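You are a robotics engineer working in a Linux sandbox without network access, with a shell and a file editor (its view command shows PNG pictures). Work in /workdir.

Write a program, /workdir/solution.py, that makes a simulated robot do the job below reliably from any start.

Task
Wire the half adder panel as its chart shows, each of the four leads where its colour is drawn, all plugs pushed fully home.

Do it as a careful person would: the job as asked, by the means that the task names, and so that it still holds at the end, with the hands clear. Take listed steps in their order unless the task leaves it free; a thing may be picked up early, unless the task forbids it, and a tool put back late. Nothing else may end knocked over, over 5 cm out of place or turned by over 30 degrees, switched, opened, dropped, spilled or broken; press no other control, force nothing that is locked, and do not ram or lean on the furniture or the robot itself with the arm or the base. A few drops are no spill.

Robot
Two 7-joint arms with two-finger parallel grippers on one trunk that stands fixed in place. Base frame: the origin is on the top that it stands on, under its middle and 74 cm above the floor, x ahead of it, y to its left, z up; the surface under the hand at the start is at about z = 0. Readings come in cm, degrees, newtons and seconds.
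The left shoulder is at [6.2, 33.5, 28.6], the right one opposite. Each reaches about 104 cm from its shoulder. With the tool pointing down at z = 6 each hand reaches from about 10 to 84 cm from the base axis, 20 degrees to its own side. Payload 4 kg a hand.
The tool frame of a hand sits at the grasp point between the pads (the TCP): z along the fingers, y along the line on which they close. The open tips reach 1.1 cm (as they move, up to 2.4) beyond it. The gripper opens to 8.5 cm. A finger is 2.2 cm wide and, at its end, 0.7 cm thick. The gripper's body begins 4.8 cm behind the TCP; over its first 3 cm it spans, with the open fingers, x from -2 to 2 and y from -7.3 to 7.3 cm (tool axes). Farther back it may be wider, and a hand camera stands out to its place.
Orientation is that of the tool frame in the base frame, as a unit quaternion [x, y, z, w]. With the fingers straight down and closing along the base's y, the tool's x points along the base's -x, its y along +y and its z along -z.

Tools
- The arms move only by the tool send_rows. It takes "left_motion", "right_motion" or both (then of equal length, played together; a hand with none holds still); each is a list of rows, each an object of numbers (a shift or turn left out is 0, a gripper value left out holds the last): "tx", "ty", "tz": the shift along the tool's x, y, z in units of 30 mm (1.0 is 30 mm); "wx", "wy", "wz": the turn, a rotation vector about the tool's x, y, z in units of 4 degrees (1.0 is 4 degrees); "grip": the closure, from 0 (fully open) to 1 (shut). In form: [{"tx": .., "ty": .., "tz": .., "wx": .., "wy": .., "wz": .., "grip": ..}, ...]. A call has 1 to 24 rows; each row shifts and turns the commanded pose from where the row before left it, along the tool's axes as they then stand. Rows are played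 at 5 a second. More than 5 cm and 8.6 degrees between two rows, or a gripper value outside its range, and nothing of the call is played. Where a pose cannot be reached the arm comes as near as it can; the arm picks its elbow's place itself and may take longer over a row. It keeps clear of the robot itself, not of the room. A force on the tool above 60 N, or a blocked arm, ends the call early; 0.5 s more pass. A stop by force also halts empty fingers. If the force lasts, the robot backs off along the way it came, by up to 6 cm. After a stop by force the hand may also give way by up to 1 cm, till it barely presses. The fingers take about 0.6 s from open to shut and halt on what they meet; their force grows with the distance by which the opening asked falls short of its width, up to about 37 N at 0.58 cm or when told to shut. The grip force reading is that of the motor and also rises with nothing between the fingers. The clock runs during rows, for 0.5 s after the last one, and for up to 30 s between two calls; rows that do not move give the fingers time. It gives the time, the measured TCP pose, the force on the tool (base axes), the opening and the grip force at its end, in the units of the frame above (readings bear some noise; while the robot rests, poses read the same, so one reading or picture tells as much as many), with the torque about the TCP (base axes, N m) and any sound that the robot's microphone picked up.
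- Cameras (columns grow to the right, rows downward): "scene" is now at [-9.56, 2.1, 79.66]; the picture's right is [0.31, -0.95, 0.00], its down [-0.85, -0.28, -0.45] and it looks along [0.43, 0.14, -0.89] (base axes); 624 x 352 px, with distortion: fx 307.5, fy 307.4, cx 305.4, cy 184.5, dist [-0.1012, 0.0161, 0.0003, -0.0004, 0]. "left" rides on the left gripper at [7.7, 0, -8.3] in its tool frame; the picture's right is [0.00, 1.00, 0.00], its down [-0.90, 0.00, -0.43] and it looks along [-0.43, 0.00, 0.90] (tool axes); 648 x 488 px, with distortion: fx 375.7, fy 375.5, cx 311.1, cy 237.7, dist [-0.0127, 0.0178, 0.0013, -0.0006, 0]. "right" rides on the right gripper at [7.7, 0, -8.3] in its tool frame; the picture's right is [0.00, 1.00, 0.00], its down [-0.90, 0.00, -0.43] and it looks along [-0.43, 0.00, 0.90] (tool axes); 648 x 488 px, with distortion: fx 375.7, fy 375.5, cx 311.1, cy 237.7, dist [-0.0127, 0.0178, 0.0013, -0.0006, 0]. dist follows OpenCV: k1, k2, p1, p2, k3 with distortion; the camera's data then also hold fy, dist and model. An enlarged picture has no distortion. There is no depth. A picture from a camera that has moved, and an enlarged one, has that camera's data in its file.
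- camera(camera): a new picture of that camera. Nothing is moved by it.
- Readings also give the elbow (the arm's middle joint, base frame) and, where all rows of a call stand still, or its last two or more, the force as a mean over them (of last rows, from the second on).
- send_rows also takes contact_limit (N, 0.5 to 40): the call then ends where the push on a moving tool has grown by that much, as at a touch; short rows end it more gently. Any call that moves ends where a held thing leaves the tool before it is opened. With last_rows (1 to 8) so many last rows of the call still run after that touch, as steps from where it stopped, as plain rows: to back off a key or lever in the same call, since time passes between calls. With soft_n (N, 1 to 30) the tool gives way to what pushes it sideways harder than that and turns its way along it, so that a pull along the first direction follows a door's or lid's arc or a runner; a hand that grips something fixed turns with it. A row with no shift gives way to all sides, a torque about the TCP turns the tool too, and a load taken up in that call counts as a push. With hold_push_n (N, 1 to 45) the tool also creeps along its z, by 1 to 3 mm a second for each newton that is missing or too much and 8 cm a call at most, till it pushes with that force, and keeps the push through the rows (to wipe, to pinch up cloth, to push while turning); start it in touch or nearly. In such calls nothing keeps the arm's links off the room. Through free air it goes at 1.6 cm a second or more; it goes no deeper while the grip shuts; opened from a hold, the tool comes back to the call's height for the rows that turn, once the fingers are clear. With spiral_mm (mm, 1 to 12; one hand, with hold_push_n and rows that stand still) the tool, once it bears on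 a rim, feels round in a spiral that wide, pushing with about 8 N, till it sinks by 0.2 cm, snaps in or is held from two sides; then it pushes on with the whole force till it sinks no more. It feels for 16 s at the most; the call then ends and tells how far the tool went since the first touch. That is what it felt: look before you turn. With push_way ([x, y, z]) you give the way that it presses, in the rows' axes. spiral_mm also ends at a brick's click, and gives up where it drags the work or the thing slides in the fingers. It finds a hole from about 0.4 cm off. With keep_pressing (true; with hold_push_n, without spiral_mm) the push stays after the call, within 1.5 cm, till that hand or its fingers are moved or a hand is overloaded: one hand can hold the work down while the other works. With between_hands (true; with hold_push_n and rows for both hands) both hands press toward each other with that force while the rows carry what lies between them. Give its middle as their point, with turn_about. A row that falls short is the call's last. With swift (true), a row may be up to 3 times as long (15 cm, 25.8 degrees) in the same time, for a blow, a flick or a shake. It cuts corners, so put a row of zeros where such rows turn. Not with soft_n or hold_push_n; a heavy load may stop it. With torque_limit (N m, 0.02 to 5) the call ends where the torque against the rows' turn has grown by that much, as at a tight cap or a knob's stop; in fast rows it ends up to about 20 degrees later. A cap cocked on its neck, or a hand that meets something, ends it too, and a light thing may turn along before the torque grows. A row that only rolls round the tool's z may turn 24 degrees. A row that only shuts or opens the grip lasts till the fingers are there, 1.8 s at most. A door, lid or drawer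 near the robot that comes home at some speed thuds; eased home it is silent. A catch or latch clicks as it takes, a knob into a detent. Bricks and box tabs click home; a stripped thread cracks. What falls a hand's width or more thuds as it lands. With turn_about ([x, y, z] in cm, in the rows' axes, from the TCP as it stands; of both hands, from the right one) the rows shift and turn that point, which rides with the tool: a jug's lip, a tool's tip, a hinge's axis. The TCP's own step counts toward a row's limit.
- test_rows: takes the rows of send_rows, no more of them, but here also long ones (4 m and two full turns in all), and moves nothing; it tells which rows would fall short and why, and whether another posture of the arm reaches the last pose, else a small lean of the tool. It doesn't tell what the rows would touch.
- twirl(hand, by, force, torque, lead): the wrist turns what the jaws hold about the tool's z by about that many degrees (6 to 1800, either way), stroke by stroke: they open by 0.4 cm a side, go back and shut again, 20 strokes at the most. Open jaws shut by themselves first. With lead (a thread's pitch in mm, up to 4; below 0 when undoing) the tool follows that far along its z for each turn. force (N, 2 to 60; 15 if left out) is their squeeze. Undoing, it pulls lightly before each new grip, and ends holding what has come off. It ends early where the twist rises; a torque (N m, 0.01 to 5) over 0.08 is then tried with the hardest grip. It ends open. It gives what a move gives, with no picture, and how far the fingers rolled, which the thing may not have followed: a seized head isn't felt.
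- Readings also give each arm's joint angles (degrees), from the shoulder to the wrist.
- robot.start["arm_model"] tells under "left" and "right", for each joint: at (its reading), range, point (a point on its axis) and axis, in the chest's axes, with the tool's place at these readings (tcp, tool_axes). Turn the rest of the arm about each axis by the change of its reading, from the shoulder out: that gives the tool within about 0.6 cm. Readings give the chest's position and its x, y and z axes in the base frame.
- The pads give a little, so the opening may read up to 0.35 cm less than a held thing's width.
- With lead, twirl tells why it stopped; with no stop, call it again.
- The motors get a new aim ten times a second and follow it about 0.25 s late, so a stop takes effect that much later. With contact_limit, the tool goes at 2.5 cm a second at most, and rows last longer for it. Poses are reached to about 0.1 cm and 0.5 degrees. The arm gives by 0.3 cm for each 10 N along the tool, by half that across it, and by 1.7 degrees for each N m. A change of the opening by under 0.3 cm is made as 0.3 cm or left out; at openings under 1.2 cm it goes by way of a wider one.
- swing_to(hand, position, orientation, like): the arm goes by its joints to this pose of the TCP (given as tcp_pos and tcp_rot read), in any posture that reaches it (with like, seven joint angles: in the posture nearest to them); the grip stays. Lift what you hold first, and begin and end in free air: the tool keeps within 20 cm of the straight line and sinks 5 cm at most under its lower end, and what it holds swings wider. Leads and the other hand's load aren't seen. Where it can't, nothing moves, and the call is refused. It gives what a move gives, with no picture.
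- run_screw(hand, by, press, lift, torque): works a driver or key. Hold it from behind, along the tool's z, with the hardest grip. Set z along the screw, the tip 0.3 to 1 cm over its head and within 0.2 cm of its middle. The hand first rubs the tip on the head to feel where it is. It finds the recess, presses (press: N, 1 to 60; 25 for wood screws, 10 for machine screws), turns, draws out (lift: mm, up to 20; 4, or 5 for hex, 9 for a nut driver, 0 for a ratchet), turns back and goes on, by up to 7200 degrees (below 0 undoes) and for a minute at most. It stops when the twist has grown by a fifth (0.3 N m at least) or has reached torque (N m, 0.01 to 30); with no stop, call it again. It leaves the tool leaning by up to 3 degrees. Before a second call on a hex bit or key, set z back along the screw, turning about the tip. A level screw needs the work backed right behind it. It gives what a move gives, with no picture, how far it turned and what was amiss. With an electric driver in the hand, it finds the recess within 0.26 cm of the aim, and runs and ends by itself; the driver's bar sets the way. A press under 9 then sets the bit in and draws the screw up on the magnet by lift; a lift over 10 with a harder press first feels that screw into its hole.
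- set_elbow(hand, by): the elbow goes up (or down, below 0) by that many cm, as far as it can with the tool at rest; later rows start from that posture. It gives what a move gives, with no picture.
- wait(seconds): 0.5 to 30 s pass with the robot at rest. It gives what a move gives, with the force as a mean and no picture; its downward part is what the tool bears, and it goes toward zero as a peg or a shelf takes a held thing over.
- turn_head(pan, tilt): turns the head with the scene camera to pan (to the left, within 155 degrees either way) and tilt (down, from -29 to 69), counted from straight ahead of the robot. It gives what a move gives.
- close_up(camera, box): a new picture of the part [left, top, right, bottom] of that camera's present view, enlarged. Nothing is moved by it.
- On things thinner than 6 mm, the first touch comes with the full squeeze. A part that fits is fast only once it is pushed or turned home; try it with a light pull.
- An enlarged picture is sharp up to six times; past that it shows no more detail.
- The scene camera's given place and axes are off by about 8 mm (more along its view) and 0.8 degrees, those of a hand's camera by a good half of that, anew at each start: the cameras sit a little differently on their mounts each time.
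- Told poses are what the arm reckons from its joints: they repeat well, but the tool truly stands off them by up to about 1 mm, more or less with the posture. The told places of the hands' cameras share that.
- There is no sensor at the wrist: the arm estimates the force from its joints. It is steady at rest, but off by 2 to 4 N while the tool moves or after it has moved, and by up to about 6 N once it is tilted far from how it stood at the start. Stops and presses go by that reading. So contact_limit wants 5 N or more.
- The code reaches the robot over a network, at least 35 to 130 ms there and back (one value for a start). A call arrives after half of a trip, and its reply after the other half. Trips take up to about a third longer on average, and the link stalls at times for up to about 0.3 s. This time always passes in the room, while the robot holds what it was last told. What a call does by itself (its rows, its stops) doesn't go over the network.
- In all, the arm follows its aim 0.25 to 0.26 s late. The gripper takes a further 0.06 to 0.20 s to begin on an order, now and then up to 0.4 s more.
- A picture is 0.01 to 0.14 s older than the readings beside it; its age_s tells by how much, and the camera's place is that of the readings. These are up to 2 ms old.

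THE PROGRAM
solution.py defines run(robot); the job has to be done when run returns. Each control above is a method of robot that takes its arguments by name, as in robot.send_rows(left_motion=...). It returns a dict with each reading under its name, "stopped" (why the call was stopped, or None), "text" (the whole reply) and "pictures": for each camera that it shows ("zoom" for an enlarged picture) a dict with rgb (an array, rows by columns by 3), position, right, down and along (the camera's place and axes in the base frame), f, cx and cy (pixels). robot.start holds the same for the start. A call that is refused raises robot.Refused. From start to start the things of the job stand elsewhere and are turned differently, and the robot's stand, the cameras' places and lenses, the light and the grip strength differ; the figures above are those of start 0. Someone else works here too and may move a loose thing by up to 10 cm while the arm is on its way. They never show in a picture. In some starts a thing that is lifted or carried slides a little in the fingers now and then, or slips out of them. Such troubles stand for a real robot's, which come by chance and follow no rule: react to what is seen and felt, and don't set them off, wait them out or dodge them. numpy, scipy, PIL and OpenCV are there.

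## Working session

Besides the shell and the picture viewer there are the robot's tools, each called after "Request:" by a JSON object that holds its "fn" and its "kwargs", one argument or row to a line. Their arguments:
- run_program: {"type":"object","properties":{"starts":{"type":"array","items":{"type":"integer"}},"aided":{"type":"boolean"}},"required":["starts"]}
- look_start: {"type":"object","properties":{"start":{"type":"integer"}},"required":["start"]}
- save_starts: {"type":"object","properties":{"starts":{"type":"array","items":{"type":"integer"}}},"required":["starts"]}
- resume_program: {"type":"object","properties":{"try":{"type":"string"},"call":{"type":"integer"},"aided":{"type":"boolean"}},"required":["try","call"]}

Start 0 reads:
clock: 0.0
left_tcp_pos: [40.47, 36.26, 28.04]
left_tcp_rot: [-0.001, 1.0, 0.0, 0.0]
left_contact_force: [0.0, 0.0, 0.0]
left_moment: [0.0, 0.0, 0.0]
left_gripper_width: 8.53
left_gripper_force: 0.0
left_joint angles: [23.5, 7.5, 33.3, 104.8, -4.4, 69.1, -169.0]
left_elbow: [11.61, 31.29, 70.31]
right_tcp_pos: [37.6, -1.63, 26.26]
right_tcp_rot: [0.0, 1.0, 0.001, 0.0]
right_contact_force: [0.0, 0.0, 0.0]
right_moment: [0.0, 0.0, 0.0]
right_gripper_width: 8.53
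right_gripper_force: 0.0
right_joint angles: [42.4, 20.9, -3.1, 89.0, 1.2, 70.0, 134.3]
right_elbow: [17.39, -23.3, 67.91]
chest position: [0.0, -0.02, 28.58]
chest axes: [[1.0, 0.0004, 0.0], [-0.0004, 1.0, 0.0], [0.0, 0.0, 1.0]]
head pan, tilt: [18.1, 63.1]
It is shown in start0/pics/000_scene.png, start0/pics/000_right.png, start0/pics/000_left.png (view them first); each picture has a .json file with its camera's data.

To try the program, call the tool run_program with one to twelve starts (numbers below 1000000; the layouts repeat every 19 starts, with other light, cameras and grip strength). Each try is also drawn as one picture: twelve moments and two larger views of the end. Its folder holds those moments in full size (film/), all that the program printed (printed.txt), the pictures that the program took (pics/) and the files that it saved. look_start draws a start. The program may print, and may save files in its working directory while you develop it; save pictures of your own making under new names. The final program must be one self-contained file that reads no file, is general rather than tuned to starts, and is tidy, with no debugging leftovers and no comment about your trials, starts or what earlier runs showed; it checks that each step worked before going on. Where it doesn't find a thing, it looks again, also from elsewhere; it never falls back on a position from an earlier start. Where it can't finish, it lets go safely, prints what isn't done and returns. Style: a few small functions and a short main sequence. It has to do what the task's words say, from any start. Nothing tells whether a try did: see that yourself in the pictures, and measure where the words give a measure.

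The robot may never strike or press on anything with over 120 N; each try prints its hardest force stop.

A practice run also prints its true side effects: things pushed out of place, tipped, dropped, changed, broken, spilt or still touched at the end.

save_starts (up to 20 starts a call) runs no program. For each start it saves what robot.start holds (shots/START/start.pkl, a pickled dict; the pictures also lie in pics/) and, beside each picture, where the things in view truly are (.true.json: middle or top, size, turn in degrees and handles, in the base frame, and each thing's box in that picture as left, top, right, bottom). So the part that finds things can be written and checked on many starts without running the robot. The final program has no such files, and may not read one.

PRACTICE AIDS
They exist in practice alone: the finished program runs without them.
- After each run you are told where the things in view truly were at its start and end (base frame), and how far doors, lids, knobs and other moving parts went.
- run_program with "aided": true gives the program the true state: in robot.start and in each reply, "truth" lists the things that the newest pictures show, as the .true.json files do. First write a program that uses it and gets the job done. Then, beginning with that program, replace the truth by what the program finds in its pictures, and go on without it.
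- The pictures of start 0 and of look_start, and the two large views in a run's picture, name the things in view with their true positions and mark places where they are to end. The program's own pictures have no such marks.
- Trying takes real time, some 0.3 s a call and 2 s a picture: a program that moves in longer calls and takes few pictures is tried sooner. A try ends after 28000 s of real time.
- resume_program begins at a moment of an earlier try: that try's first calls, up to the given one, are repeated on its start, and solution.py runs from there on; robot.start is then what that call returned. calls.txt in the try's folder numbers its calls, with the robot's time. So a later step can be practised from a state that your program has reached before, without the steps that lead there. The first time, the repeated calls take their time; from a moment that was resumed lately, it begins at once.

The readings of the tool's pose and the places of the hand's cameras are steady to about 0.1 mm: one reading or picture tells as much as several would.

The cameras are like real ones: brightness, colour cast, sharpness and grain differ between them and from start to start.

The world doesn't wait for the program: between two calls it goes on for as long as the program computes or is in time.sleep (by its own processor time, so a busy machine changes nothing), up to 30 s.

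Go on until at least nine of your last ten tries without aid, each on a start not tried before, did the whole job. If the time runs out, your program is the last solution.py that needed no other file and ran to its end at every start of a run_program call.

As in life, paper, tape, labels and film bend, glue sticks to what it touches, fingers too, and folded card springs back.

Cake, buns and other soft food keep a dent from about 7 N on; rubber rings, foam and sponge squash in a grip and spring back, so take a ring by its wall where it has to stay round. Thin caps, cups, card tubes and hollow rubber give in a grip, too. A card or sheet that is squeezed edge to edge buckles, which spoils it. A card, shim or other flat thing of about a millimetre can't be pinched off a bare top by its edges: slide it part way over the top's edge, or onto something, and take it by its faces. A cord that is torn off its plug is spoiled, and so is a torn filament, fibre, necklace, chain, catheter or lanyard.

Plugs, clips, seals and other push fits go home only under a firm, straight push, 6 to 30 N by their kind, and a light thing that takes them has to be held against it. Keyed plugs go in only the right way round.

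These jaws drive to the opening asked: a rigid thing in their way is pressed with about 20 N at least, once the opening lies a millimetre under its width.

```bash
cd /workdir; ls -laR . | head -50; cat start0/pics/*.json; nproc; free -g; python3 -c "import cv2, scipy, numpy; print(cv2.__version__, scipy.__version__, numpy.__version__)"
```

```text
.:
total 16
drwxr-xr-x  4 agent agent 4096 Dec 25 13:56 .
drwxr-xr-x 22 root  root  4096 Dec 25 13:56 ..
drwxr-xr-x  2 agent agent 4096 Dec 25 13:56 pics
drwxr-xr-x  3 agent agent 4096 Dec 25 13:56 start0

./pics:
total 8
drwxr-xr-x 2 agent agent 4096 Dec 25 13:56 .
drwxr-xr-x 4 agent agent 4096 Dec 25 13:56 ..

./start0:
total 12
drwxr-xr-x 3 agent agent 4096 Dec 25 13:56 .
drwxr-xr-x 4 agent agent 4096 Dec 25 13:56 ..
drwxr-xr-x 2 agent agent 4096 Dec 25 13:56 pics

./start0/pics:
total 1020
drwxr-xr-x 2 agent agent   4096 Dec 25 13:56 .
drwxr-xr-x 3 agent agent   4096 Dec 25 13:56 ..
-rw-r--r-- 1 agent agent    270 Jan  1  1970 000_left.json
-rw-r--r-- 1 agent agent 307365 Jan  1  1970 000_left.png
-rw-r--r-- 1 agent agent    272 Jan  1  1970 000_right.json
-rw-r--r-- 1 agent agent 338923 Jan  1  1970 000_right.png
-rw-r--r-- 1 agent agent    271 Jan  1  1970 000_scene.json
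-rw-r--r-- 1 agent agent 369419 Jan  1  1970 000_scene.png
{"position": [32.81, 36.25, 36.32], "right": [-0.0014, 1.0, 0.0016], "down": [0.9026, 0.0006, 0.4305], "along": [0.4305, 0.002, -0.9026], "f": 375.7, "cx": 311.1, "cy": 237.7, "fy": 375.5, "dist": [-0.0127, 0.0178, 0.0013, -0.0006, 0], "model": "radial", "age_s": 0.095}{"position": [30.02, -1.64, 34.49], "right": [-0.0006, 1.0, 0.0027], "down": [0.9022, -0.0007, 0.4314], "along": [0.4314, 0.0028, -0.9022], "f": 375.7, "cx": 311.1, "cy": 237.7, "fy": 375.5, "dist": [-0.0127, 0.0178, 0.0013, -0.0006, 0], "model": "radial", "age_s": 0.107}{"position": [-9.56, 2.1, 79.66], "right": [0.3105, -0.9506, 0.0], "down": [-0.8474, -0.2768, -0.453], "along": [0.4306, 0.1407, -0.8915], "f": 307.5, "cx": 305.4, "cy": 184.5, "fy": 307.4, "dist": [-0.1012, 0.0161, 0.0003, -0.0004, 0], "model": "radial", "age_s": 0.101}2
               total        used        free      shared  buff/cache   available
Mem:               3           0           3           0           0           3
Swap:              0           0           0
4.12.0 1.16.1 2.3.5
```

View /workdir/start0/pics/000_scene.png

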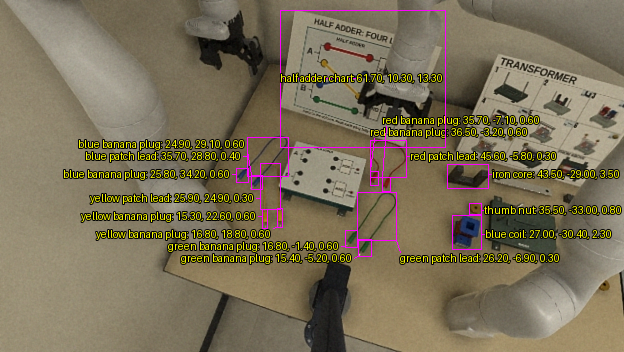

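View /workdir/start0/pics/000_right.png

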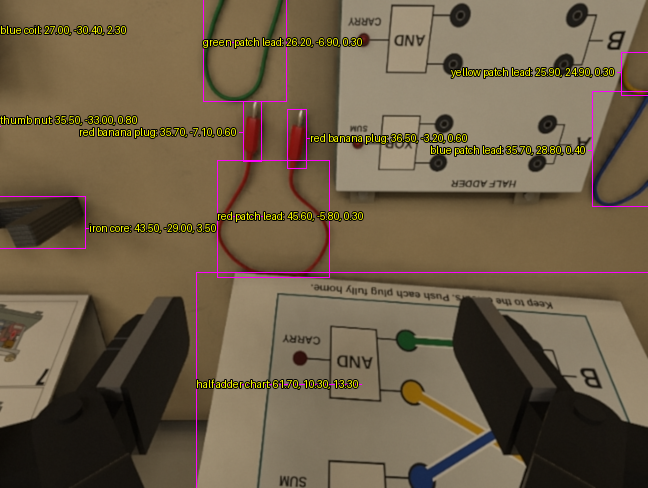

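View /workdir/start0/pics/000_left.png

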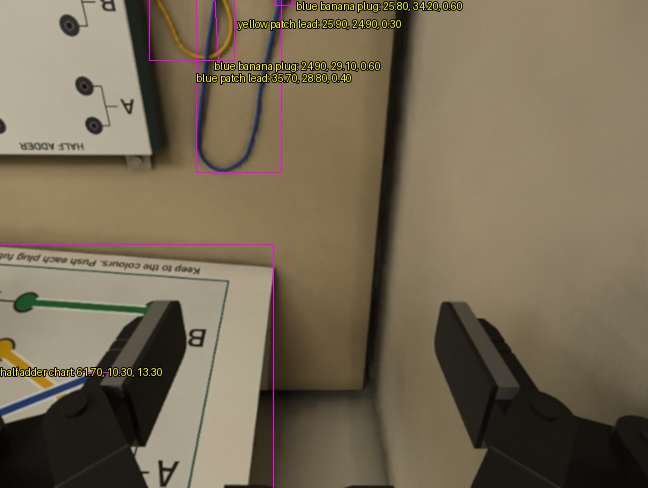

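Request:
{"fn": "save_starts", "kwargs": {
  "starts": [0,1,2,3,4,5,6,7,8,9,10,11,12,13,14,15,16,17,18]
}}

```text
shots/0: start.pkl, pics/000_scene.true.json, pics/000_right.true.json, pics/000_left.true.json
shots/1: start.pkl, pics/000_scene.true.json, pics/000_right.true.json, pics/000_left.true.json
shots/2: start.pkl, pics/000_scene.true.json, pics/000_right.true.json, pics/000_left.true.json
shots/3: start.pkl, pics/000_scene.true.json, pics/000_right.true.json, pics/000_left.true.json
shots/4: start.pkl, pics/000_scene.true.json, pics/000_right.true.json, pics/000_left.true.json
shots/5: start.pkl, pics/000_scene.true.json, pics/000_right.true.json, pics/000_left.true.json
shots/6: start.pkl, pics/000_scene.true.json, pics/000_right.true.json, pics/000_left.true.json
shots/7: start.pkl, pics/000_scene.true.json, pics/000_right.true.json, pics/000_left.true.json
shots/8: start.pkl, pics/000_scene.true.json, pics/000_right.true.json, pics/000_left.true.json
shots/9: start.pkl, pics/000_scene.true.json, pics/000_right.true.json, pics/000_left.true.json
shots/10: start.pkl, pics/000_scene.true.json, pics/000_right.true.json, pics/000_left.true.json
shots/11: start.pkl, pics/000_scene.true.json, pics/000_right.true.json, pics/000_left.true.json
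shots/12: start.pkl, pics/000_scene.true.json, pics/000_right.true.json, pics/000_left.true.json
shots/13: start.pkl, pics/000_scene.true.json, pics/000_right.true.json, pics/000_left.true.json
shots/14: start.pkl, pics/000_scene.true.json, pics/000_right.true.json, pics/000_left.true.json
shots/15: start.pkl, pics/000_scene.true.json, pics/000_right.true.json, pics/000_left.true.json
shots/16: start.pkl, pics/000_scene.true.json, pics/000_right.true.json, pics/000_left.true.json
shots/17: start.pkl, pics/000_scene.true.json, pics/000_right.true.json, pics/000_left.true.json
shots/18: start.pkl, pics/000_scene.true.json, pics/000_right.true.json, pics/000_left.true.json
```

Request:
{"fn": "look_start", "kwargs": {
  "start": 1
}}

```text
clock: 0.0
left_tcp_pos: [26.38, 26.83, 26.63]
left_tcp_rot: [0.0, 1.0, 0.001, 0.0]
left_contact_force: [0.0, 0.0, 0.0]
left_moment: [0.0, 0.0, 0.0]
left_gripper_width: 8.52
left_gripper_force: 0.0
left_joint angles: [22.8, -10.6, 5.1, 123.7, 1.1, 66.8, 161.8]
left_elbow: [-0.88, 36.52, 69.99]
right_tcp_pos: [37.14, -5.8, 32.18]
right_tcp_rot: [-0.001, 1.0, 0.0, 0.0]
right_contact_force: [0.0, 0.0, 0.0]
right_moment: [0.0, 0.0, 0.0]
right_gripper_width: 8.52
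right_gripper_force: 0.0
right_joint angles: [32.4, 15.1, -11.3, 86.5, 3.0, 78.8, 136.1]
right_elbow: [15.39, -27.7, 69.21]
chest position: [0.0, 0.01, 28.58]
chest axes: [[1.0, 0.0, 0.0], [0.0, 1.0, 0.0], [0.0, 0.0, 1.0]]
head pan, tilt: [7.9, 61.6]
pictures: runs/002_start1/pics/000_scene.png, runs/002_start1/pics/000_right.png, runs/002_start1/pics/000_left.png
```

```bash
cd /workdir; cat shots/0/pics/000_scene.true.json; echo; python3 -c "
import pickle
d=pickle.load(open('shots/0/start.pkl','rb'))
for k,v in d.items():
    if k=='pictures':
        for c,p in v.items(): print(c,{a:(b if a!='rgb' else b.shape) for a,b in p.items()})
    else: print(k,repr(v))
"
python3 -c "
from PIL import Image
W=Image.new('RGB',(624*3,352*4))
for i in range(12): W.paste(Image.open(f'shots/{i}/pics/000_scene.png'),(624*(i%3),352*(i//3)))
W.save('pics/m0.png')
W=Image.new('RGB',(624*3,352*3))
for i in range(7): W.paste(Image.open(f'shots/{i+12}/pics/000_scene.png'),(624*(i%3),352*(i//3)))
W.save('pics/m1.png')
"
```

```text
{"time_s": 0.0, "things": [{"name": "red patch lead", "centre": [45.6, -5.8, 0.3], "corners": [[38.3, -7.6, 0.6], [46.8, -11.2, 0.2], [50.7, -2.9, 0.2], [45.5, -0.3, 0.2]], "top_z": 0.6, "box": [370, 140, 406, 177]}, {"name": "red banana plug", "centre": [36.5, -3.2, 0.6], "size": [1.2, 1.2, 5.0], "yaw": -100.0, "tilt": 90, "foot_top_z": [0.0, 1.2], "box": [370, 171, 378, 185]}, {"name": "red banana plug", "centre": [35.7, -7.1, 0.6], "size": [1.2, 1.2, 5.0], "yaw": -100.0, "tilt": 90, "foot_top_z": [0.0, 1.2], "box": [382, 177, 390, 191]}, {"name": "yellow patch lead", "centre": [25.9, 24.9, 0.3], "corners": [[17.7, 23.6, 0.6], [19.2, 19.9, 0.6], [32.3, 25.7, 0.2], [30.8, 29.1, 0.2]], "top_z": 0.6, "box": [260, 163, 280, 209]}, {"name": "yellow banana plug", "centre":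 [15.3, 22.6, 0.6], "size": [1.2, 1.2, 5.0], "yaw": -67.0, "tilt": 90, "foot_top_z": [0.0, 1.2], "box": [262, 209, 267, 228]}, {"name": "yellow banana plug", "centre": [16.8, 18.8, 0.6], "size": [1.2, 1.2, 5.0], "yaw": -67.0, "tilt": 90, "foot_top_z": [0.0, 1.2], "box": [277, 208, 282, 227]}, {"name": "blue patch lead", "centre": [35.7, 28.8, 0.4], "corners": [[27.4, 28.4, 0.6], [41.7, 25.5, 0.2], [42.4, 28.4, 0.2], [28.3, 33.5, 0.6]], "top_z": 0.7, "box": [247, 137, 288, 176]}, {"name": "blue banana plug", "centre": [25.8, 34.2, 0.6], "size": [1.2, 1.2, 5.0], "yaw": -107.0, "tilt": 90, "foot_top_z": [0.0, 1.2], "box": [236, 168, 248, 182]}, {"name": "blue banana plug", "centre": [24.9, 29.1, 0.6], "size": [1.2, 1.2, 5.0], "yaw": -107.0, "tilt": 89, "foot_top_z": [0.0, 1.3], "box": [251, 175, 262, 189]}, {"name": "green patch lead", "centre": [26.2, -6.9, 0.3], "corners": [[17.8, -6.0, 0.6], [31.9, -10.6, 0.2], [33.0, -7.8, 0.2], [19.2, -2.3, 0.6]], "top_z": 0.6, "box": [357, 192, 396, 240]}, {"name": "green banana plug", "centre": [16.8, -1.4, 0.6], "size": [1.2, 1.2, 5.0], "yaw": -110.0, "tilt": 90, "foot_top_z": [0.0, 1.2], "box": [345, 230, 357, 247]}, {"name": "green banana plug", "centre": [15.4, -5.2, 0.6], "size": [1.2, 1.2, 5.0], "yaw": -110.0, "tilt": 90, "foot_top_z": [0.0, 1.2], "box": [358, 239, 371, 256]}, {"name": "half adder chart", "centre": [61.7, 10.3, 13.3], "size": [42.0, 19.3, 26.5], "yaw": -95.0, "tilt": 0, "foot_top_z": [0.0, 26.5], "box": [280, 10, 445, 147]}, {"name": "iron core", "centre": [43.5, -29.0, 3.5], "size": [9.0, 2.0, 7.0], "yaw": -85.0, "tilt": 0, "foot_top_z": [0.0, 7.0], "box": [447, 164, 488, 188]}, {"name": "blue coil", "centre": [27.0, -30.4, 2.3], "size": [4.8, 6.9, 4.6], "yaw": -95.0, "tilt": 0, "foot_top_z": [0.0, 4.6], "box":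 [452, 215, 481, 249]}, {"name": "thumb nut", "centre": [35.5, -33.0, 0.8], "size": [3.0, 3.0, 1.5], "yaw": 90.0, "tilt": 0, "foot_top_z": [0.0, 1.5], "box": [469, 203, 481, 214]}]}
stopped None
text 'clock: 0.0\nleft_tcp_pos: [40.47, 36.26, 28.04]\nleft_tcp_rot: [-0.001, 1.0, 0.0, 0.0]\nleft_contact_force: [0.0, 0.0, 0.0]\nleft_moment: [0.0, 0.0, 0.0]\nleft_gripper_width: 8.53\nleft_gripper_force: 0.0\nleft_joint angles: [23.5, 7.5, 33.3, 104.8, -4.4, 69.1, -169.0]\nleft_elbow: [11.61, 31.29, 70.31]\nright_tcp_pos: [37.6, -1.63, 26.26]\nright_tcp_rot: [0.0, 1.0, 0.001, 0.0]\nright_contact_force: [0.0, 0.0, 0.0]\nright_moment: [0.0, 0.0, 0.0]\nright_gripper_width: 8.53\nright_gripper_force: 0.0\nright_joint angles: [42.4, 20.9, -3.1, 89.0, 1.2, 70.0, 134.3]\nright_elbow: [17.39, -23.3, 67.91]\nchest position: [0.0, -0.02, 28.58]\nchest axes: [[1.0, 0.0004, 0.0], [-0.0004, 1.0, 0.0], [0.0, 0.0, 1.0]]\nhead pan, tilt: [18.1, 63.1]'
clock 0.0
left_tcp_pos [40.47, 36.26, 28.04]
left_tcp_rot [-0.001, 1.0, 0.0, 0.0]
left_contact_force [0.0, 0.0, 0.0]
left_moment [0.0, 0.0, 0.0]
left_gripper_width 8.53
left_gripper_force 0.0
left_joint angles [23.5, 7.5, 33.3, 104.8, -4.4, 69.1, -169.0]
left_elbow [11.61, 31.29, 70.31]
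right_tcp_pos [37.6, -1.63, 26.26]
right_tcp_rot [0.0, 1.0, 0.001, 0.0]
right_contact_force [0.0, 0.0, 0.0]
right_moment [0.0, 0.0, 0.0]
right_gripper_width 8.53
right_gripper_force 0.0
right_joint angles [42.4, 20.9, -3.1, 89.0, 1.2, 70.0, 134.3]
right_elbow [17.39, -23.3, 67.91]
chest position [0.0, -0.02, 28.58]
chest axes [[1.0, 0.0004, 0.0], [-0.0004, 1.0, 0.0], [0.0, 0.0, 1.0]]
head pan, tilt [18.1, 63.1]
scene {'position': array([-9.56,  2.1 , 79.66]), 'right': array([ 0.3105, -0.9506,  0.    ]), 'down': array([-0.8474, -0.2768, -0.453 ]), 'along': array([ 0.4306,  0.1407, -0.8915]), 'f': 307.5, 'cx': 305.4, 'cy': 184.5, 'fy': 307.4, 'dist': array([-0.1012,  0.0161,  0.0003, -0.0004,  0.    ]), 'model': 'radial', 'age_s': 0.101, 'rgb': (352, 624, 3)}
right {'position': array([30.02, -1.64, 34.49]), 'right': array([-6.0e-04,  1.0e+00,  2.7e-03]), 'down': array([ 9.022e-01, -7.000e-04,  4.314e-01]), 'along': array([ 0.4314,  0.0028, -0.9022]), 'f': 375.7, 'cx': 311.1, 'cy': 237.7, 'fy': 375.5, 'dist': array([-0.0127,  0.0178,  0.0013, -0.0006,  0.    ]), 'model': 'radial', 'age_s': 0.107, 'rgb': (488, 648, 3)}
left {'position': array([32.81, 36.25, 36.32]), 'right': array([-0.0014,  1.    ,  0.0016]), 'down': array([9.026e-01, 6.000e-04, 4.305e-01]), 'along': array([ 0.4305,  0.002 , -0.9026]), 'f': 375.7, 'cx': 311.1, 'cy': 237.7, 'fy': 375.5, 'dist': array([-0.0127,  0.0178,  0.0013, -0.0006,  0.    ]), 'model': 'radial', 'age_s': 0.095, 'rgb': (488, 648, 3)}
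arm_model {'left': {'at': [23.54, 7.45, 33.25, 104.75, -4.38, 69.08, -169.0], 'range': [[-175.0, 175.0], [-126.0, 126.0], [-175.0, 175.0], [2.0, 145.0], [-175.0, 175.0], [-117.0, 117.0], [-175.0, 175.0]], 'point': [[6.0, 33.0, -12.83], [6.21, 33.49, 0.0], [8.97, 32.99, 20.86], [11.58, 31.27, 41.68], [30.79, 34.37, 34.18], [40.5, 36.25, 30.4], [40.5, 36.23, 13.65]], 'axis': [[0.0, 0.0, -1.0], [0.3995, 0.9168, 0.0], [0.1189, -0.0518, 0.9916], [-0.1644, 0.9838, 0.0711], [0.9166, 0.179, -0.3574], [-0.1917, 0.9815, -0.0003], [-0.0003, -0.0003, -1.0]], 'slides': [False, False, False, False, False, False, False], 'tcp': [40.5, 36.22, -0.55], 'tool_axes': [[-1.0, -0.001, 0.0003], [-0.001, 1.0, -0.0003], [-0.0003, -0.0003, -1.0]]}, 'right': {'at': [42.43, 20.92, -3.07, 89.05, 1.16, 70.0, 134.31], 'range': [[-175.0, 175.0], [-126.0, 126.0], [-175.0, 175.0], [2.0, 145.0], [-175.0, 175.0], [-117.0, 117.0], [-175.0, 175.0]], 'point': [[6.0, -33.0, -12.83], [6.36, -33.4, 0.0], [12.34, -28.8, 19.65], [17.43, -23.28, 39.32], [30.66, -8.81, 32.22], [37.6, -1.67, 28.61], [37.6, -1.64, 11.87]], 'axis': [[0.0, 0.0, 1.0], [-0.6747, 0.7381, 0.0], [-0.2635, -0.2409, -0.9341], [-0.7107, 0.7032, 0.0192], [-0.6565, -0.6728, 0.341], [-0.7157, 0.6984, 0.0001], [-0.0007, -0.0009, 1.0]], 'slides': [False, False, False, False, False, False, False], 'tcp': [37.61, -1.63, -2.34], 'tool_axes': [[-1.0, -0.0001, -0.0007], [-0.0001, 1.0, 0.0009], [0.0007, 0.0009, -1.0]]}}
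```

View /workdir/pics/m0.png

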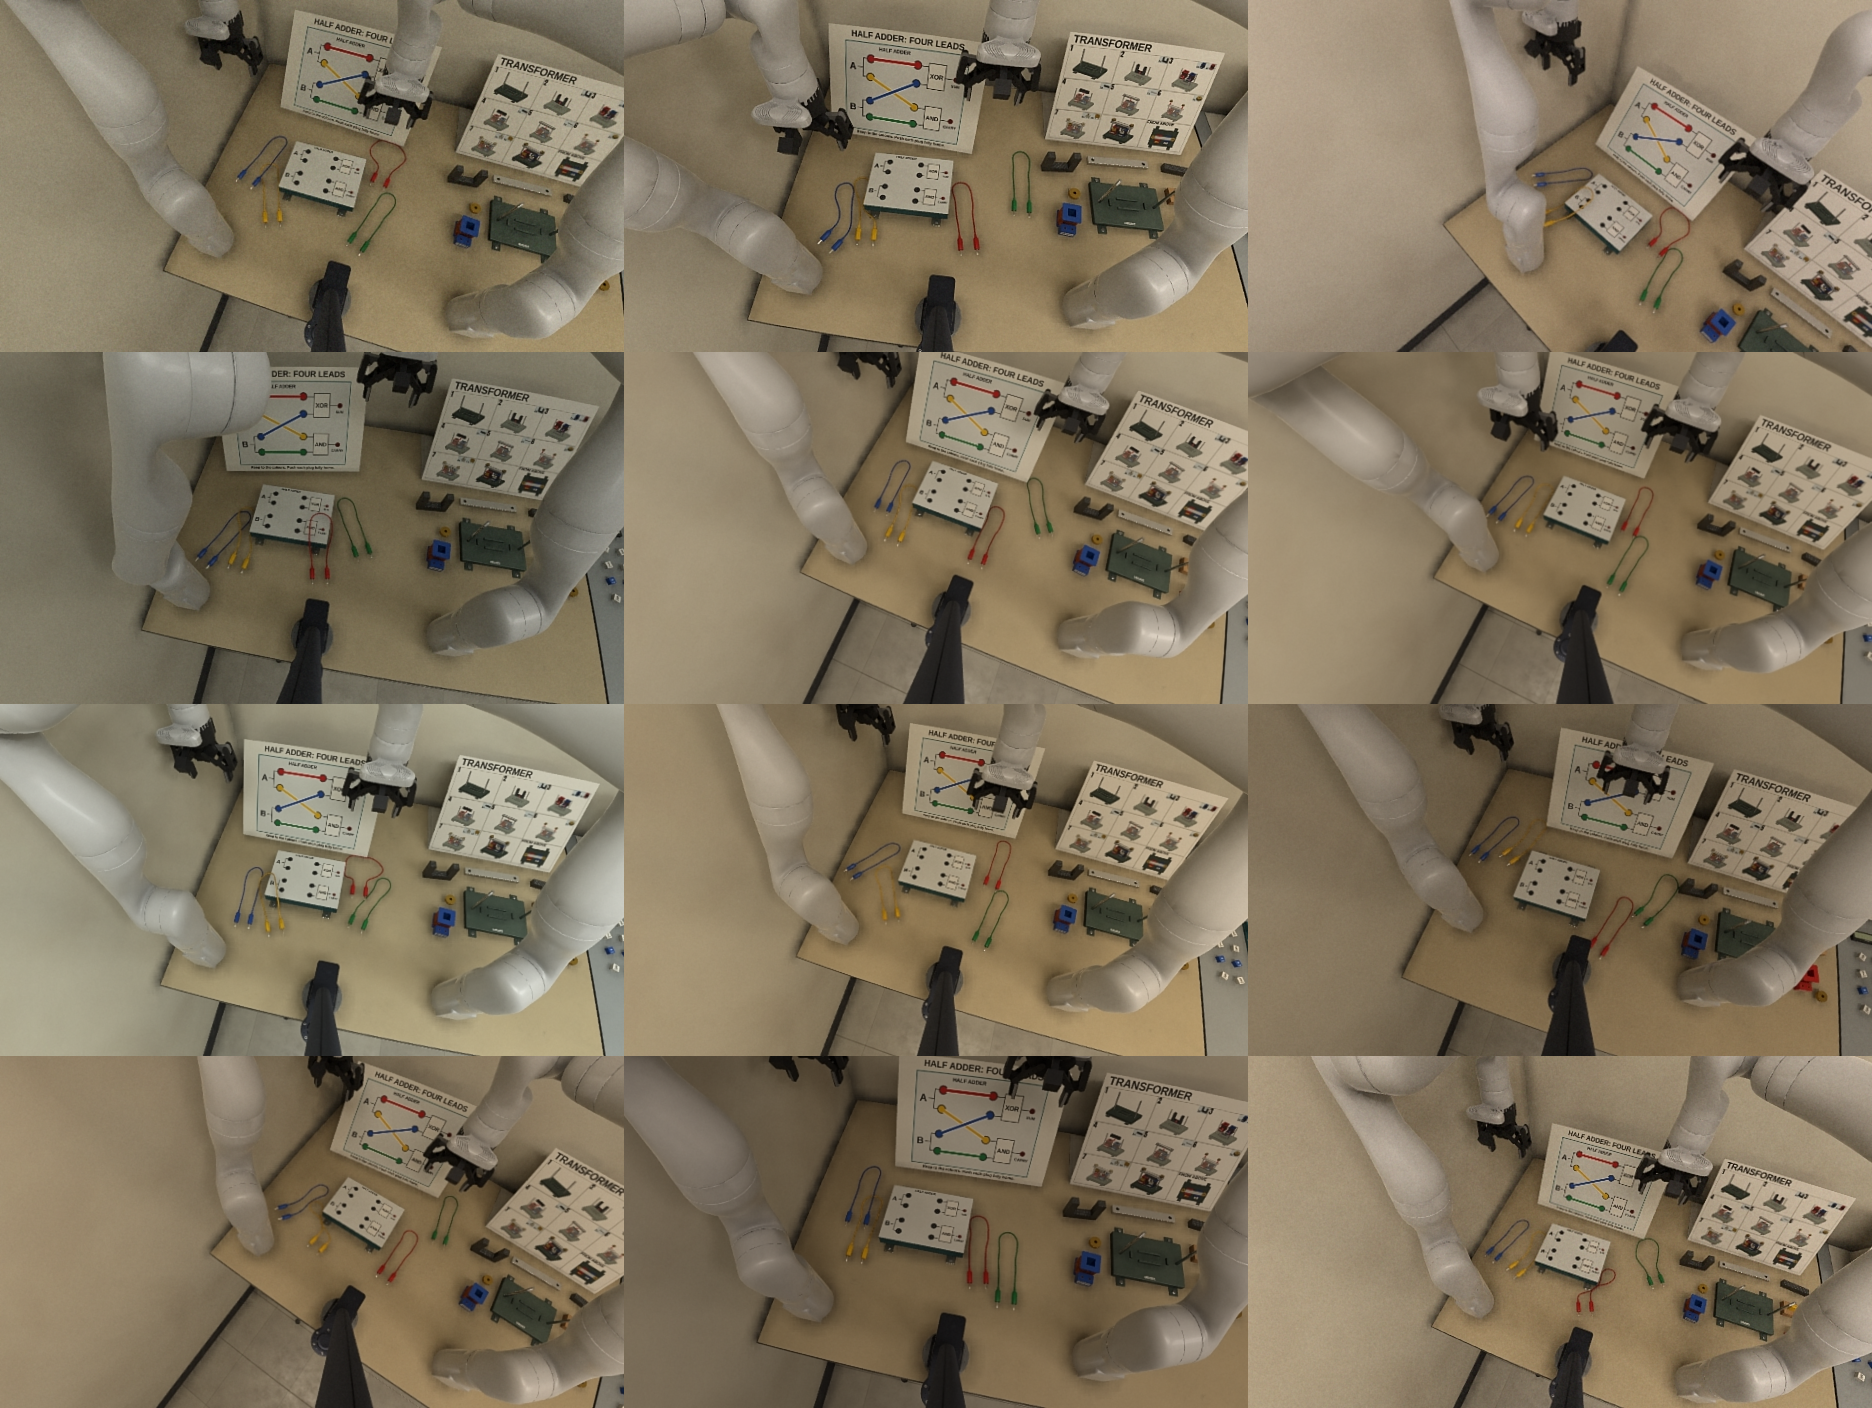

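View /workdir/pics/m1.png

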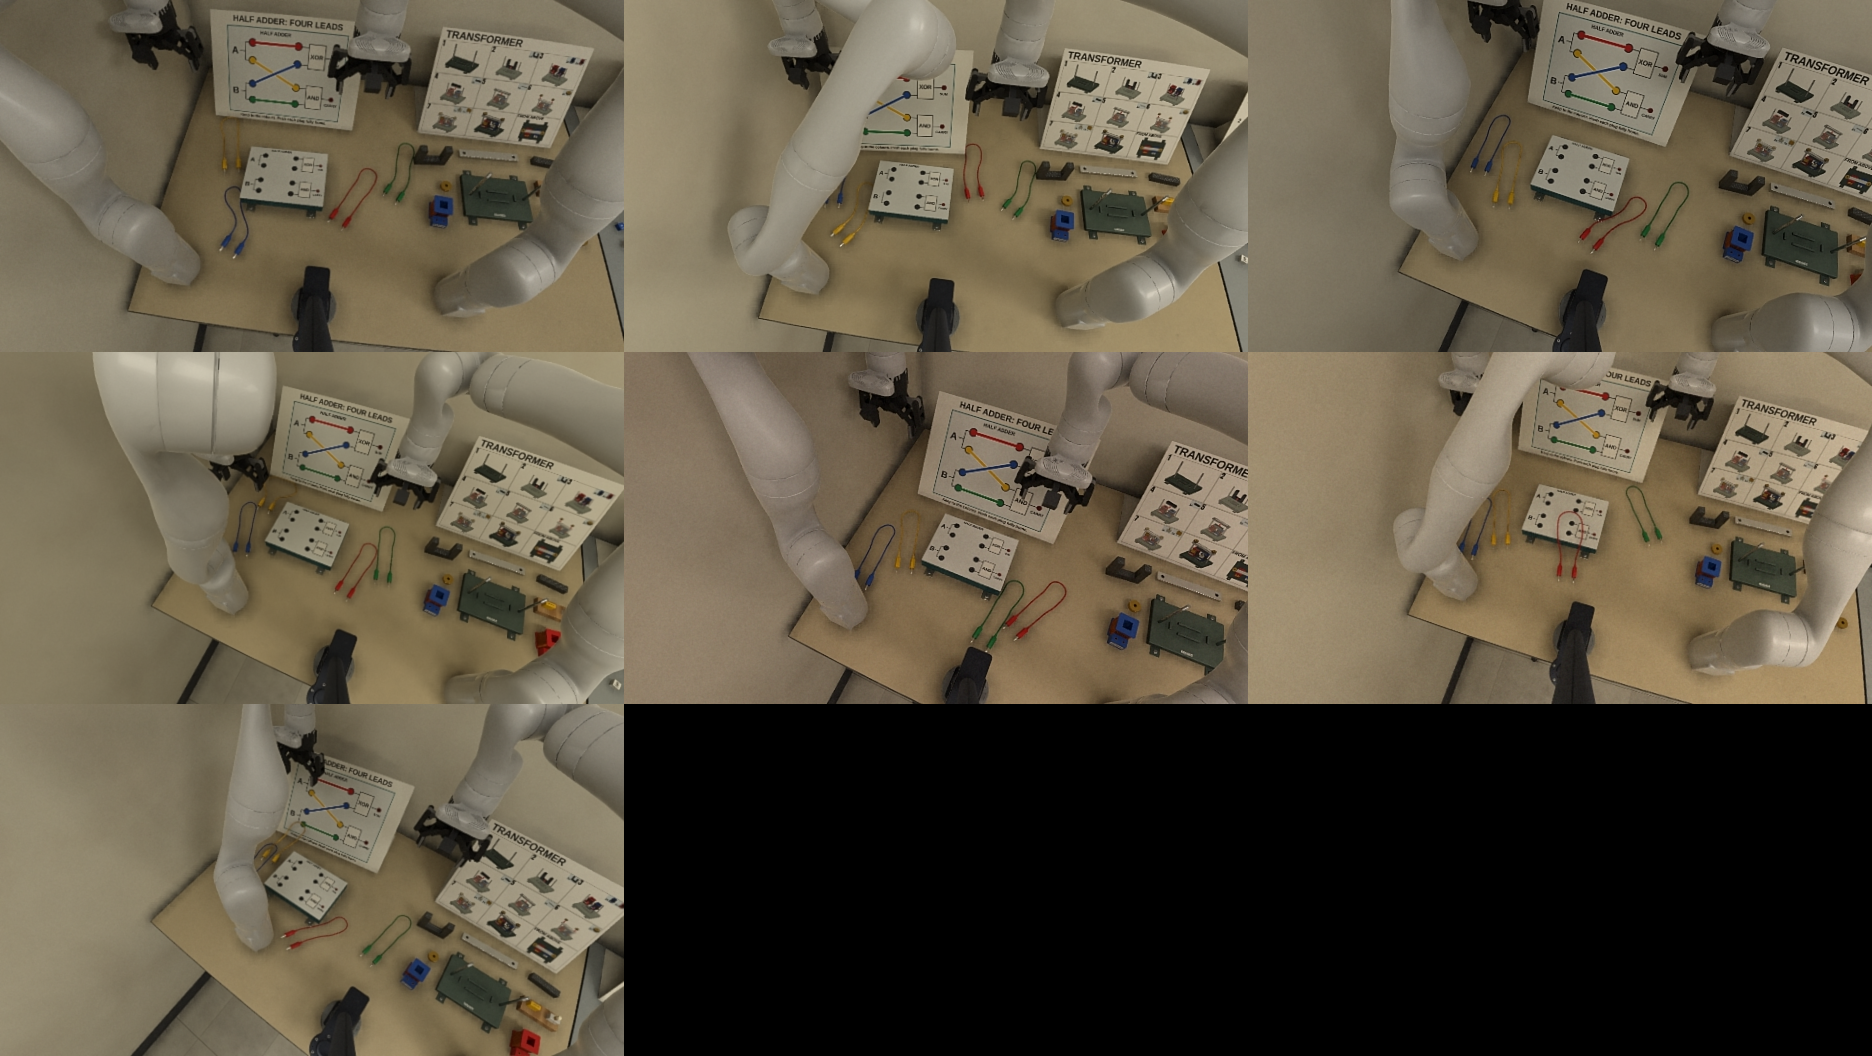

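```bash
cd /workdir; python3 -c "
import json,pickle
for i in range(19):
    T={}
    for c in ['scene','left','right']:
        for t in json.load(open(f'shots/{i}/pics/000_{c}.true.json'))['things']:
            T[(t['name'],tuple(t['centre']))]=t
    d=pickle.load(open(f'shots/{i}/start.pkl','rb'))
    print(i,d['left_tcp_pos'],d['right_tcp_pos'],d['chest position'],d['left_joint angles'])
    s=''
    for k,t in sorted(T.items()):
        if 'plug' in k[0]: s+=f\" {k[0][0]}{t['centre']}/{t['yaw']:.0f}/{t['tilt']}\".replace(', ',',')
        elif 'half' in k[0] or 'panel' in k[0]: s+=f\" {k[0][5:]}{t['centre']}/{t['yaw']}\".replace(', ',',')
    print('  ',s)
print(set(k[0] for k in T))
"
```

```text
0 [40.47, 36.26, 28.04] [37.6, -1.63, 26.26] [0.0, -0.02, 28.58] [23.5, 7.5, 33.3, 104.8, -4.4, 69.1, -169.0]
    b[24.9,29.1,0.6]/-107/89 b[25.8,34.2,0.6]/-107/90 g[15.4,-5.2,0.6]/-110/90 g[16.8,-1.4,0.6]/-110/90 adder chart[61.7,10.3,13.3]/-95.0 r[35.7,-7.1,0.6]/-100/90 r[36.5,-3.2,0.6]/-100/90 y[15.3,22.6,0.6]/-67/90 y[16.8,18.8,0.6]/-67/90
1 [26.38, 26.83, 26.63] [37.14, -5.8, 32.18] [0.0, 0.01, 28.58] [22.8, -10.6, 5.1, 123.7, 1.1, 66.8, 161.8]
    b[13.7,26.8,0.6]/-120/90 b[15.7,30.2,0.6]/-120/90 g[29.8,-20.7,0.6]/-90/90 g[29.9,-16.7,0.6]/-90/90 adder chart[56.5,15.4,13.3]/-95.0 r[17.6,-3.6,0.6]/-80/90 r[18.3,-7.5,0.6]/-80/90 y[17.1,21.9,0.6]/-84/90 y[17.5,18.0,0.6]/-84/90
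2 [35.57, 51.63, 35.94] [37.55, 2.08, 34.63] [0.01, 0.02, 28.59] [-10.5, 4.8, 24.3, 92.2, -2.0, 83.4, -145.1]
    b[24.9,48.2,0.6]/-123/90 b[27.1,51.5,0.6]/-123/90 g[20.2,2.8,0.6]/-75/90 g[21.2,-1.1,0.6]/-75/90 adder chart[60.2,26.2,13.3]/-92.0 r[34.3,6.3,0.6]/-93/90 r[34.5,10.3,0.6]/-93/90 y[16.6,36.2,0.6]/-113/90
3 [32.36, 32.72, 35.93] [45.27, -7.98, 35.53] [0.0, 0.01, 28.58] [-99.4, -29.2, -59.2, 101.8, -24.8, 93.7, -138.0]
    b[14.8,30.4,0.6]/-114/90 b[16.5,34.0,0.6]/-114/90 g[24.6,-7.9,0.6]/-66/90 g[26.2,-11.6,0.6]/-66/90 adder chart[58.5,16.1,13.3]/-80.0 r[16.2,2.7,0.6]/-79/90 r[17.0,-1.2,0.6]/-79/90 y[15.8,21.2,0.6]/-98/90 y[16.3,25.1,0.6]/-98/90
4 [39.74, 37.12, 29.92] [45.16, -8.76, 25.9] [0.02, -0.01, 28.58] [31.5, 5.7, 43.0, 103.4, -4.1, 72.3, -167.4]
    b[21.1,31.9,0.6]/-87/90 b[21.3,27.9,0.6]/-87/90 g[31.6,-15.5,0.6]/-60/90 g[33.6,-18.9,0.6]/-60/90 adder chart[55.8,12.8,13.3]/-89.0 r[16.7,-3.7,0.6]/-90/90 r[16.7,0.3,0.6]/-90/90 y[13.8,24.8,0.6]/-89/90 y[13.9,20.8,0.6]/-89/90
5 [26.78, 26.49, 31.54] [37.48, -3.77, 31.81] [0.0, -0.01, 28.57] [15.1, -12.1, -1.5, 115.4, -0.3, 76.7, 163.4]
    b[19.4,34.1,0.6]/-101/90 b[20.2,38.1,0.6]/-101/90 g[13.7,-8.3,0.6]/-97/90 g[14.2,-4.4,0.6]/-97/90 adder chart[62.5,17.9,13.3]/-90.0 r[32.0,-6.5,0.6]/-95/90 r[32.3,-2.5,0.6]/-95/90 y[19.2,24.2,0.6]/-92/90 y[19.3,28.2,0.6]/-92/90
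6 [40.53, 36.23, 31.29] [37.54, -3.29, 31.54] [0.0, -0.02, 28.58] [-3.3, 5.8, 2.5, 99.3, -0.3, 74.9, -174.2]
    b[16.6,28.2,0.6]/-85/90 b[16.9,24.2,0.6]/-85/90 g[22.0,-8.3,0.6]/-104/90 g[23.0,-4.4,0.6]/-104/90 adder chart[55.5,14.6,13.3]/-91.0 r[32.5,-3.3,0.6]/-87/90 r[32.7,-7.3,0.6]/-87/90 y[15.7,18.6,0.6]/-66/90 y[17.3,15.0,0.6]/-66/90
7 [49.44, 35.62, 32.27] [37.63, -0.98, 29.42] [0.01, -0.01, 28.58] [21.4, 18.9, 35.6, 83.7, -11.0, 80.9, -165.5]
    b[23.3,36.2,0.6]/-127/90 b[25.7,39.4,0.6]/-127/90 g[13.8,-9.5,0.6]/-102/90 g[14.6,-5.6,0.6]/-102/90 adder chart[62.4,9.6,13.3]/-89.0 r[33.1,-8.9,0.6]/-96/90 r[33.5,-4.9,0.6]/-96/90 y[13.0,22.3,0.6]/-61/90 y[14.9,18.8,0.6]/-61/90
8 [40.75, 35.95, 27.82] [37.61, -0.24, 28.84] [-0.01, 0.01, 28.58] [31.5, 8.5, 42.3, 104.9, -6.1, 68.9, -167.2]
    b[24.9,36.1,0.6]/-110/90 b[26.3,39.9,0.6]/-110/90 g[19.9,-17.1,0.6]/-123/90 g[22.1,-13.8,0.6]/-123/90 adder chart[52.5,0.4,13.3]/-89.0 r[7.7,-7.2,0.6]/-108/90 r[9.0,-3.4,0.6]/-108/90 y[26.5,26.7,0.6]/-121/90 y[28.6,30.2,0.6]/-121/90
9 [43.35, 32.73, 30.57] [37.51, -3.03, 27.7] [-0.01, -0.02, 28.57] [34.7, 10.9, 41.9, 97.1, -7.6, 74.9, -171.2]
    b[17.0,31.1,0.6]/-126/90 b[19.4,34.3,0.6]/-126/90 g[39.2,-12.3,0.6]/-83/90 g[39.7,-16.3,0.6]/-83/90 adder chart[60.7,14.4,13.3]/-84.0 r[18.8,-7.2,0.6]/-94/90 r[19.1,-3.2,0.6]/-94/90 y[14.7,15.2,0.6]/-97/90 y[15.2,19.1,0.6]/-97/90
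10 [41.46, 35.25, 35.31] [45.29, -7.94, 34.91] [0.01, 0.01, 28.57] [51.6, 8.6, 65.2, 93.2, -7.9, 83.0, -165.6]
    b[29.5,31.9,0.6]/-88/90 b[29.6,26.8,0.6]/-87/90 g[16.0,-9.7,0.6]/-86/90 g[16.2,-13.7,0.6]/-86/90 adder chart[59.2,3.3,13.3]/-88.0 r[19.3,-2.4,0.6]/-80/90 r[20.0,-6.3,0.6]/-80/90 y[20.1,24.6,0.6]/-89/90 y[20.1,28.6,0.6]/-89/90
11 [41.13, 35.5, 31.08] [36.88, -7.27, 34.55] [0.01, -0.02, 28.6] [39.3, 7.9, 50.3, 99.9, -6.3, 75.1, -167.6]
    b[22.2,34.7,0.6]/-105/90 b[23.2,38.6,0.6]/-105/90 g[32.0,-16.0,0.6]/-59/90 g[34.1,-19.4,0.6]/-59/90 adder chart[57.9,9.9,13.3]/-92.0 r[15.4,3.3,0.6]/-68/90 r[16.9,-0.4,0.6]/-68/90 y[19.3,25.1,0.6]/-117/90 y[21.1,28.7,0.6]/-117/90
12 [41.43, 35.25, 30.99] [37.23, -5.22, 32.48] [-0.02, 0.0, 28.58] [17.9, 6.9, 24.6, 99.1, -2.9, 74.5, -172.7]
    b[11.5,19.8,0.6]/-112/90 b[13.0,23.5,0.6]/-112/90 g[30.7,-20.2,0.6]/-120/90 g[32.7,-16.7,0.6]/-120/90 adder chart[61.7,14.5,13.3]/-91.0 r[21.7,-6.2,0.6]/-118/90 r[23.6,-2.7,0.6]/-118/90 y[34.9,28.8,0.6]/-76/90 y[35.7,24.9,0.6]/-76/90
13 [43.57, 32.49, 28.55] [36.85, -7.55, 32.39] [-0.02, 0.01, 28.58] [-127.8, -47.0, -75.3, 97.1, -45.4, 95.7, -126.8]
    b[27.7,31.1,0.6]/-83/90 g[30.1,-18.9,0.6]/-125/90 g[32.3,-15.6,0.6]/-125/90 adder chart[55.8,19.0,13.3]/-85.0 r[34.0,-4.6,0.6]/-74/90 r[35.1,-8.4,0.6]/-74/90 y[16.3,26.1,0.6]/-125/90 y[18.6,29.4,0.6]/-125/90
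14 [43.07, 33.16, 29.31] [45.1, -9.05, 30.44] [0.01, 0.01, 28.58] [58.3, 22.3, 81.6, 99.9, -22.6, 77.6, -152.3]
    b[26.0,38.8,0.6]/-86/90 b[26.3,34.8,0.6]/-86/90 g[22.1,-12.5,0.6]/-105/90 g[23.2,-8.7,0.6]/-105/90 adder chart[59.8,12.3,13.3]/-92.0 r[16.0,1.3,0.6]/-110/90 r[17.4,5.0,0.6]/-110/90 y[18.9,29.3,0.6]/-76/90 y[19.9,25.4,0.6]/-76/90
15 [27.74, 36.65, 25.08] [37.67, 0.26, 25.49] [0.01, -0.01, 28.57] [-90.1, -19.8, -58.1, 123.8, -18.2, 68.0, -139.4]
    b[19.7,39.9,0.6]/-69/90 b[21.1,36.2,0.6]/-69/90 g[28.3,-2.7,0.6]/-80/90 g[29.0,-6.7,0.6]/-80/90 adder chart[60.7,23.0,13.3]/-89.0 r[20.0,2.4,0.6]/-101/90 r[20.8,6.3,0.6]/-101/90 y[37.8,36.7,0.6]/-90/90 y[37.8,40.7,0.6]/-90/90
16 [41.0, 35.62, 28.95] [37.6, -1.38, 25.38] [0.0, 0.01, 28.58] [22.0, 7.5, 30.3, 102.7, -4.0, 70.9, -170.5]
    b[14.1,36.0,0.6]/-85/90 b[14.4,32.0,0.6]/-85/90 g[12.3,-2.0,0.6]/-100/90 g[13.0,1.9,0.6]/-101/90 adder chart[55.0,11.8,13.3]/-91.0 r[17.3,-7.9,0.6]/-118/90 r[19.1,-4.6,0.6]/-116/90 y[22.0,27.7,0.6]/-71/90 y[23.3,23.9,0.6]/-71/90
17 [41.47, 35.09, 25.0] [53.47, -9.39, 25.59] [0.02, -0.01, 28.58] [-128.2, -39.8, -83.8, 105.0, -40.0, 82.4, -127.4]
    b[15.0,36.8,0.6]/-84/90 b[15.4,32.8,0.6]/-84/90 g[33.3,-12.7,0.6]/-60/90 g[35.3,-16.2,0.6]/-60/90 adder chart[62.5,12.2,13.3]/-92.0 r[16.4,8.3,0.6]/-80/90 r[17.1,4.4,0.6]/-80/90 y[19.8,28.8,0.6]/-70/90 y[21.1,25.0,0.6]/-70/90
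18 [43.65, 45.01, 27.51] [37.57, 1.97, 31.82] [-0.0, -0.01, 28.58] [27.7, 20.3, 62.3, 98.1, -18.8, 73.0, -141.2]
    g[19.9,0.3,0.6]/-102/90 g[20.7,4.2,0.6]/-102/90 adder chart[53.1,36.8,13.3]/-82.0 r[9.5,22.1,0.6]/-119/90 r[11.4,25.6,0.6]/-119/90 y[29.8,50.2,0.6]/-84/90 y[30.2,46.3,0.6]/-84/90
{'clamp bar', 'yellow banana plug', 'yellow patch lead', 'blue patch lead', 'half adder chart', 'thumb nut', 'transformer leaflet', 'iron core', 'green patch lead', 'green banana plug', 'red patch lead', 'blue coil', 'red banana plug'}
```

View /workdir/runs/002_start1/pics/000_scene.png

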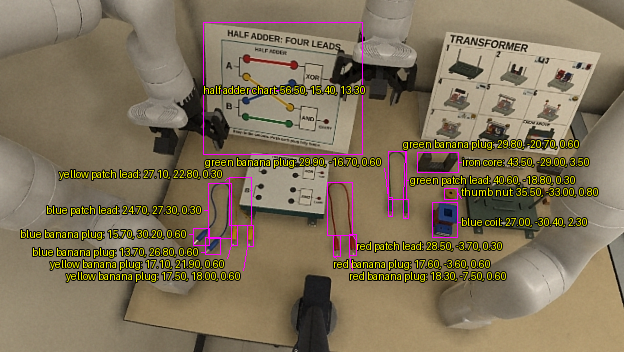

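```bash
mkdir -p /workdir/dev; cd /workdir; cat > dev/base.py <<'EOF'
import numpy as np, time, pickle, os, cv2
from scipy.spatial.transform import Rotation as Rot
np.set_printoptions(precision=2, suppress=True, linewidth=160)
DOWN = np.diag([-1.0, 1.0, -1.0])
def rz(d): return Rot.from_euler('z', d, degrees=True).as_matrix()
def ry(d): return Rot.from_euler('y', d, degrees=True).as_matrix()
def rx(d): return Rot.from_euler('x', d, degrees=True).as_matrix()
class Bot:
    def __init__(s, robot):
        s.r = robot; s.last = dict(robot.start); s.n = 0
    def upd(s, rep):
        s.last.update({k: v for k, v in rep.items()}); return rep
    def pose(s, h):
        return np.array(s.last[h + '_tcp_pos']), Rot.from_quat(s.last[h + '_tcp_rot']).as_matrix()
    def rows(s, h, p, R, step=4.0, turn=8.0, grip=None):
        p0, R0 = s.pose(h)
        w = Rot.from_matrix(R0.T @ R).as_rotvec()
        n = max(1, int(np.ceil(max(np.linalg.norm(p - p0) / step, np.degrees(np.linalg.norm(w)) / turn))))
        out = []
        for i in range(n):
            Ri = R0 @ Rot.from_rotvec(w * i / n).as_matrix()
            t = Ri.T @ (p - p0) / n / 3
            r = dict(zip(['tx', 'ty', 'tz', 'wx', 'wy', 'wz'], map(float, [*t, *(np.degrees(w) / n / 4)])))
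            if grip is not None: r['grip'] = grip
            out.append(r)
        return out
    def go(s, h, p, R=None, step=4.0, turn=8.0, grip=None, **kw):
        R = s.pose(h)[1] if R is None else R
        rows = s.rows(h, np.array(p, float), R, step, turn, grip)
        t = time.time()
        for i in range(0, len(rows), 24):
            rep = s.upd(s.r.send_rows(**{h + '_motion': rows[i:i + 24]}, **kw))
            if rep['stopped']: break
        q, Q = s.pose(h)
        print('go', h, q, 'err', q - p, '%.2f deg' % np.degrees(Rot.from_matrix(Q.T @ R).magnitude()), 'F', rep[h + '_contact_force'], 'w', rep[h+'_gripper_width'], rep['stopped'], 'clock', rep['clock'], '%.1fs' % (time.time() - t), list(rep.get('pictures', {})))
        return rep
    def grip(s, h, g):
        rep = s.upd(s.r.send_rows(**{h + '_motion': [{'grip': g}]}))
        print('grip', g, rep[h + '_gripper_width'], rep[h + '_gripper_force'], rep[h + '_contact_force'])
        return rep
    def shot(s, cam, name, box=None):
        t = time.time()
        rep = s.r.camera(camera=cam) if box is None else s.r.close_up(camera=cam, box=[int(b) for b in box])
        pic = dict(rep['pictures'][cam if box is None else 'zoom'])
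        print('shot', name, pic['rgb'].shape, 'f', pic['f'], '%.1fs' % (time.time() - t))
        pic['state'] = {k: v for k, v in s.last.items() if k not in ('pictures', 'text', 'truth')}
        pic['truth'] = rep.get('truth')
        pickle.dump(pic, open(name + '.pkl', 'wb'))
        cv2.imwrite(name + '.png', pic['rgb'][..., ::-1])
        return pic
def project(pic, P):
    d = np.asarray(P, float) - pic['position']
    z = d @ pic['along']
    return np.stack([pic['cx'] + pic['f'] * (d @ pic['right']) / z, pic['cy'] + pic['f'] * (d @ pic['down']) / z], -1)
EOF
cat dev/base.py > solution.py; cat >> solution.py <<'EOF'
def run(robot):
    b = Bot(robot)
    print(os.getcwd(), os.path.exists('/workdir/dev/base.py'), type(robot.start['pictures']))
    rep = b.go('right', [30, 11, 22], ry(25) @ DOWN)
    print(rep['text']); print(type(rep['pictures']), rep.keys())
    b.shot('right', 'a0')
    b.shot('right', 'a1', [162, 122, 486, 366])
    b.shot('right', 'a2', [0, 0, 648, 488])
    b.go('right', [40, 11, 14], ry(25) @ DOWN)
    b.shot('right', 'a3')
    b.go('right', [26, 11, 14], DOWN)
    b.shot('right', 'a4')
    b.go('right', [19, -3, 8], DOWN)
    p = b.shot('right', 'a5')
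    c = project(p, [16.1, -3.3, 0.6])
    b.shot('right', 'a6', [c[0] - 108, c[1] - 81, c[0] + 108, c[1] + 81])
    b.go('right', [28, -5, 20], DOWN, grip=0.85)
    b.go('left', [28, 22, 27], rz(90) @ ry(45) @ DOWN)
    b.shot('left', 'a7')
    b.shot('scene', 'a8')
    b.shot('scene', 'a9', [240, 10, 440, 160])
EOF
```

```text
(no output)
```

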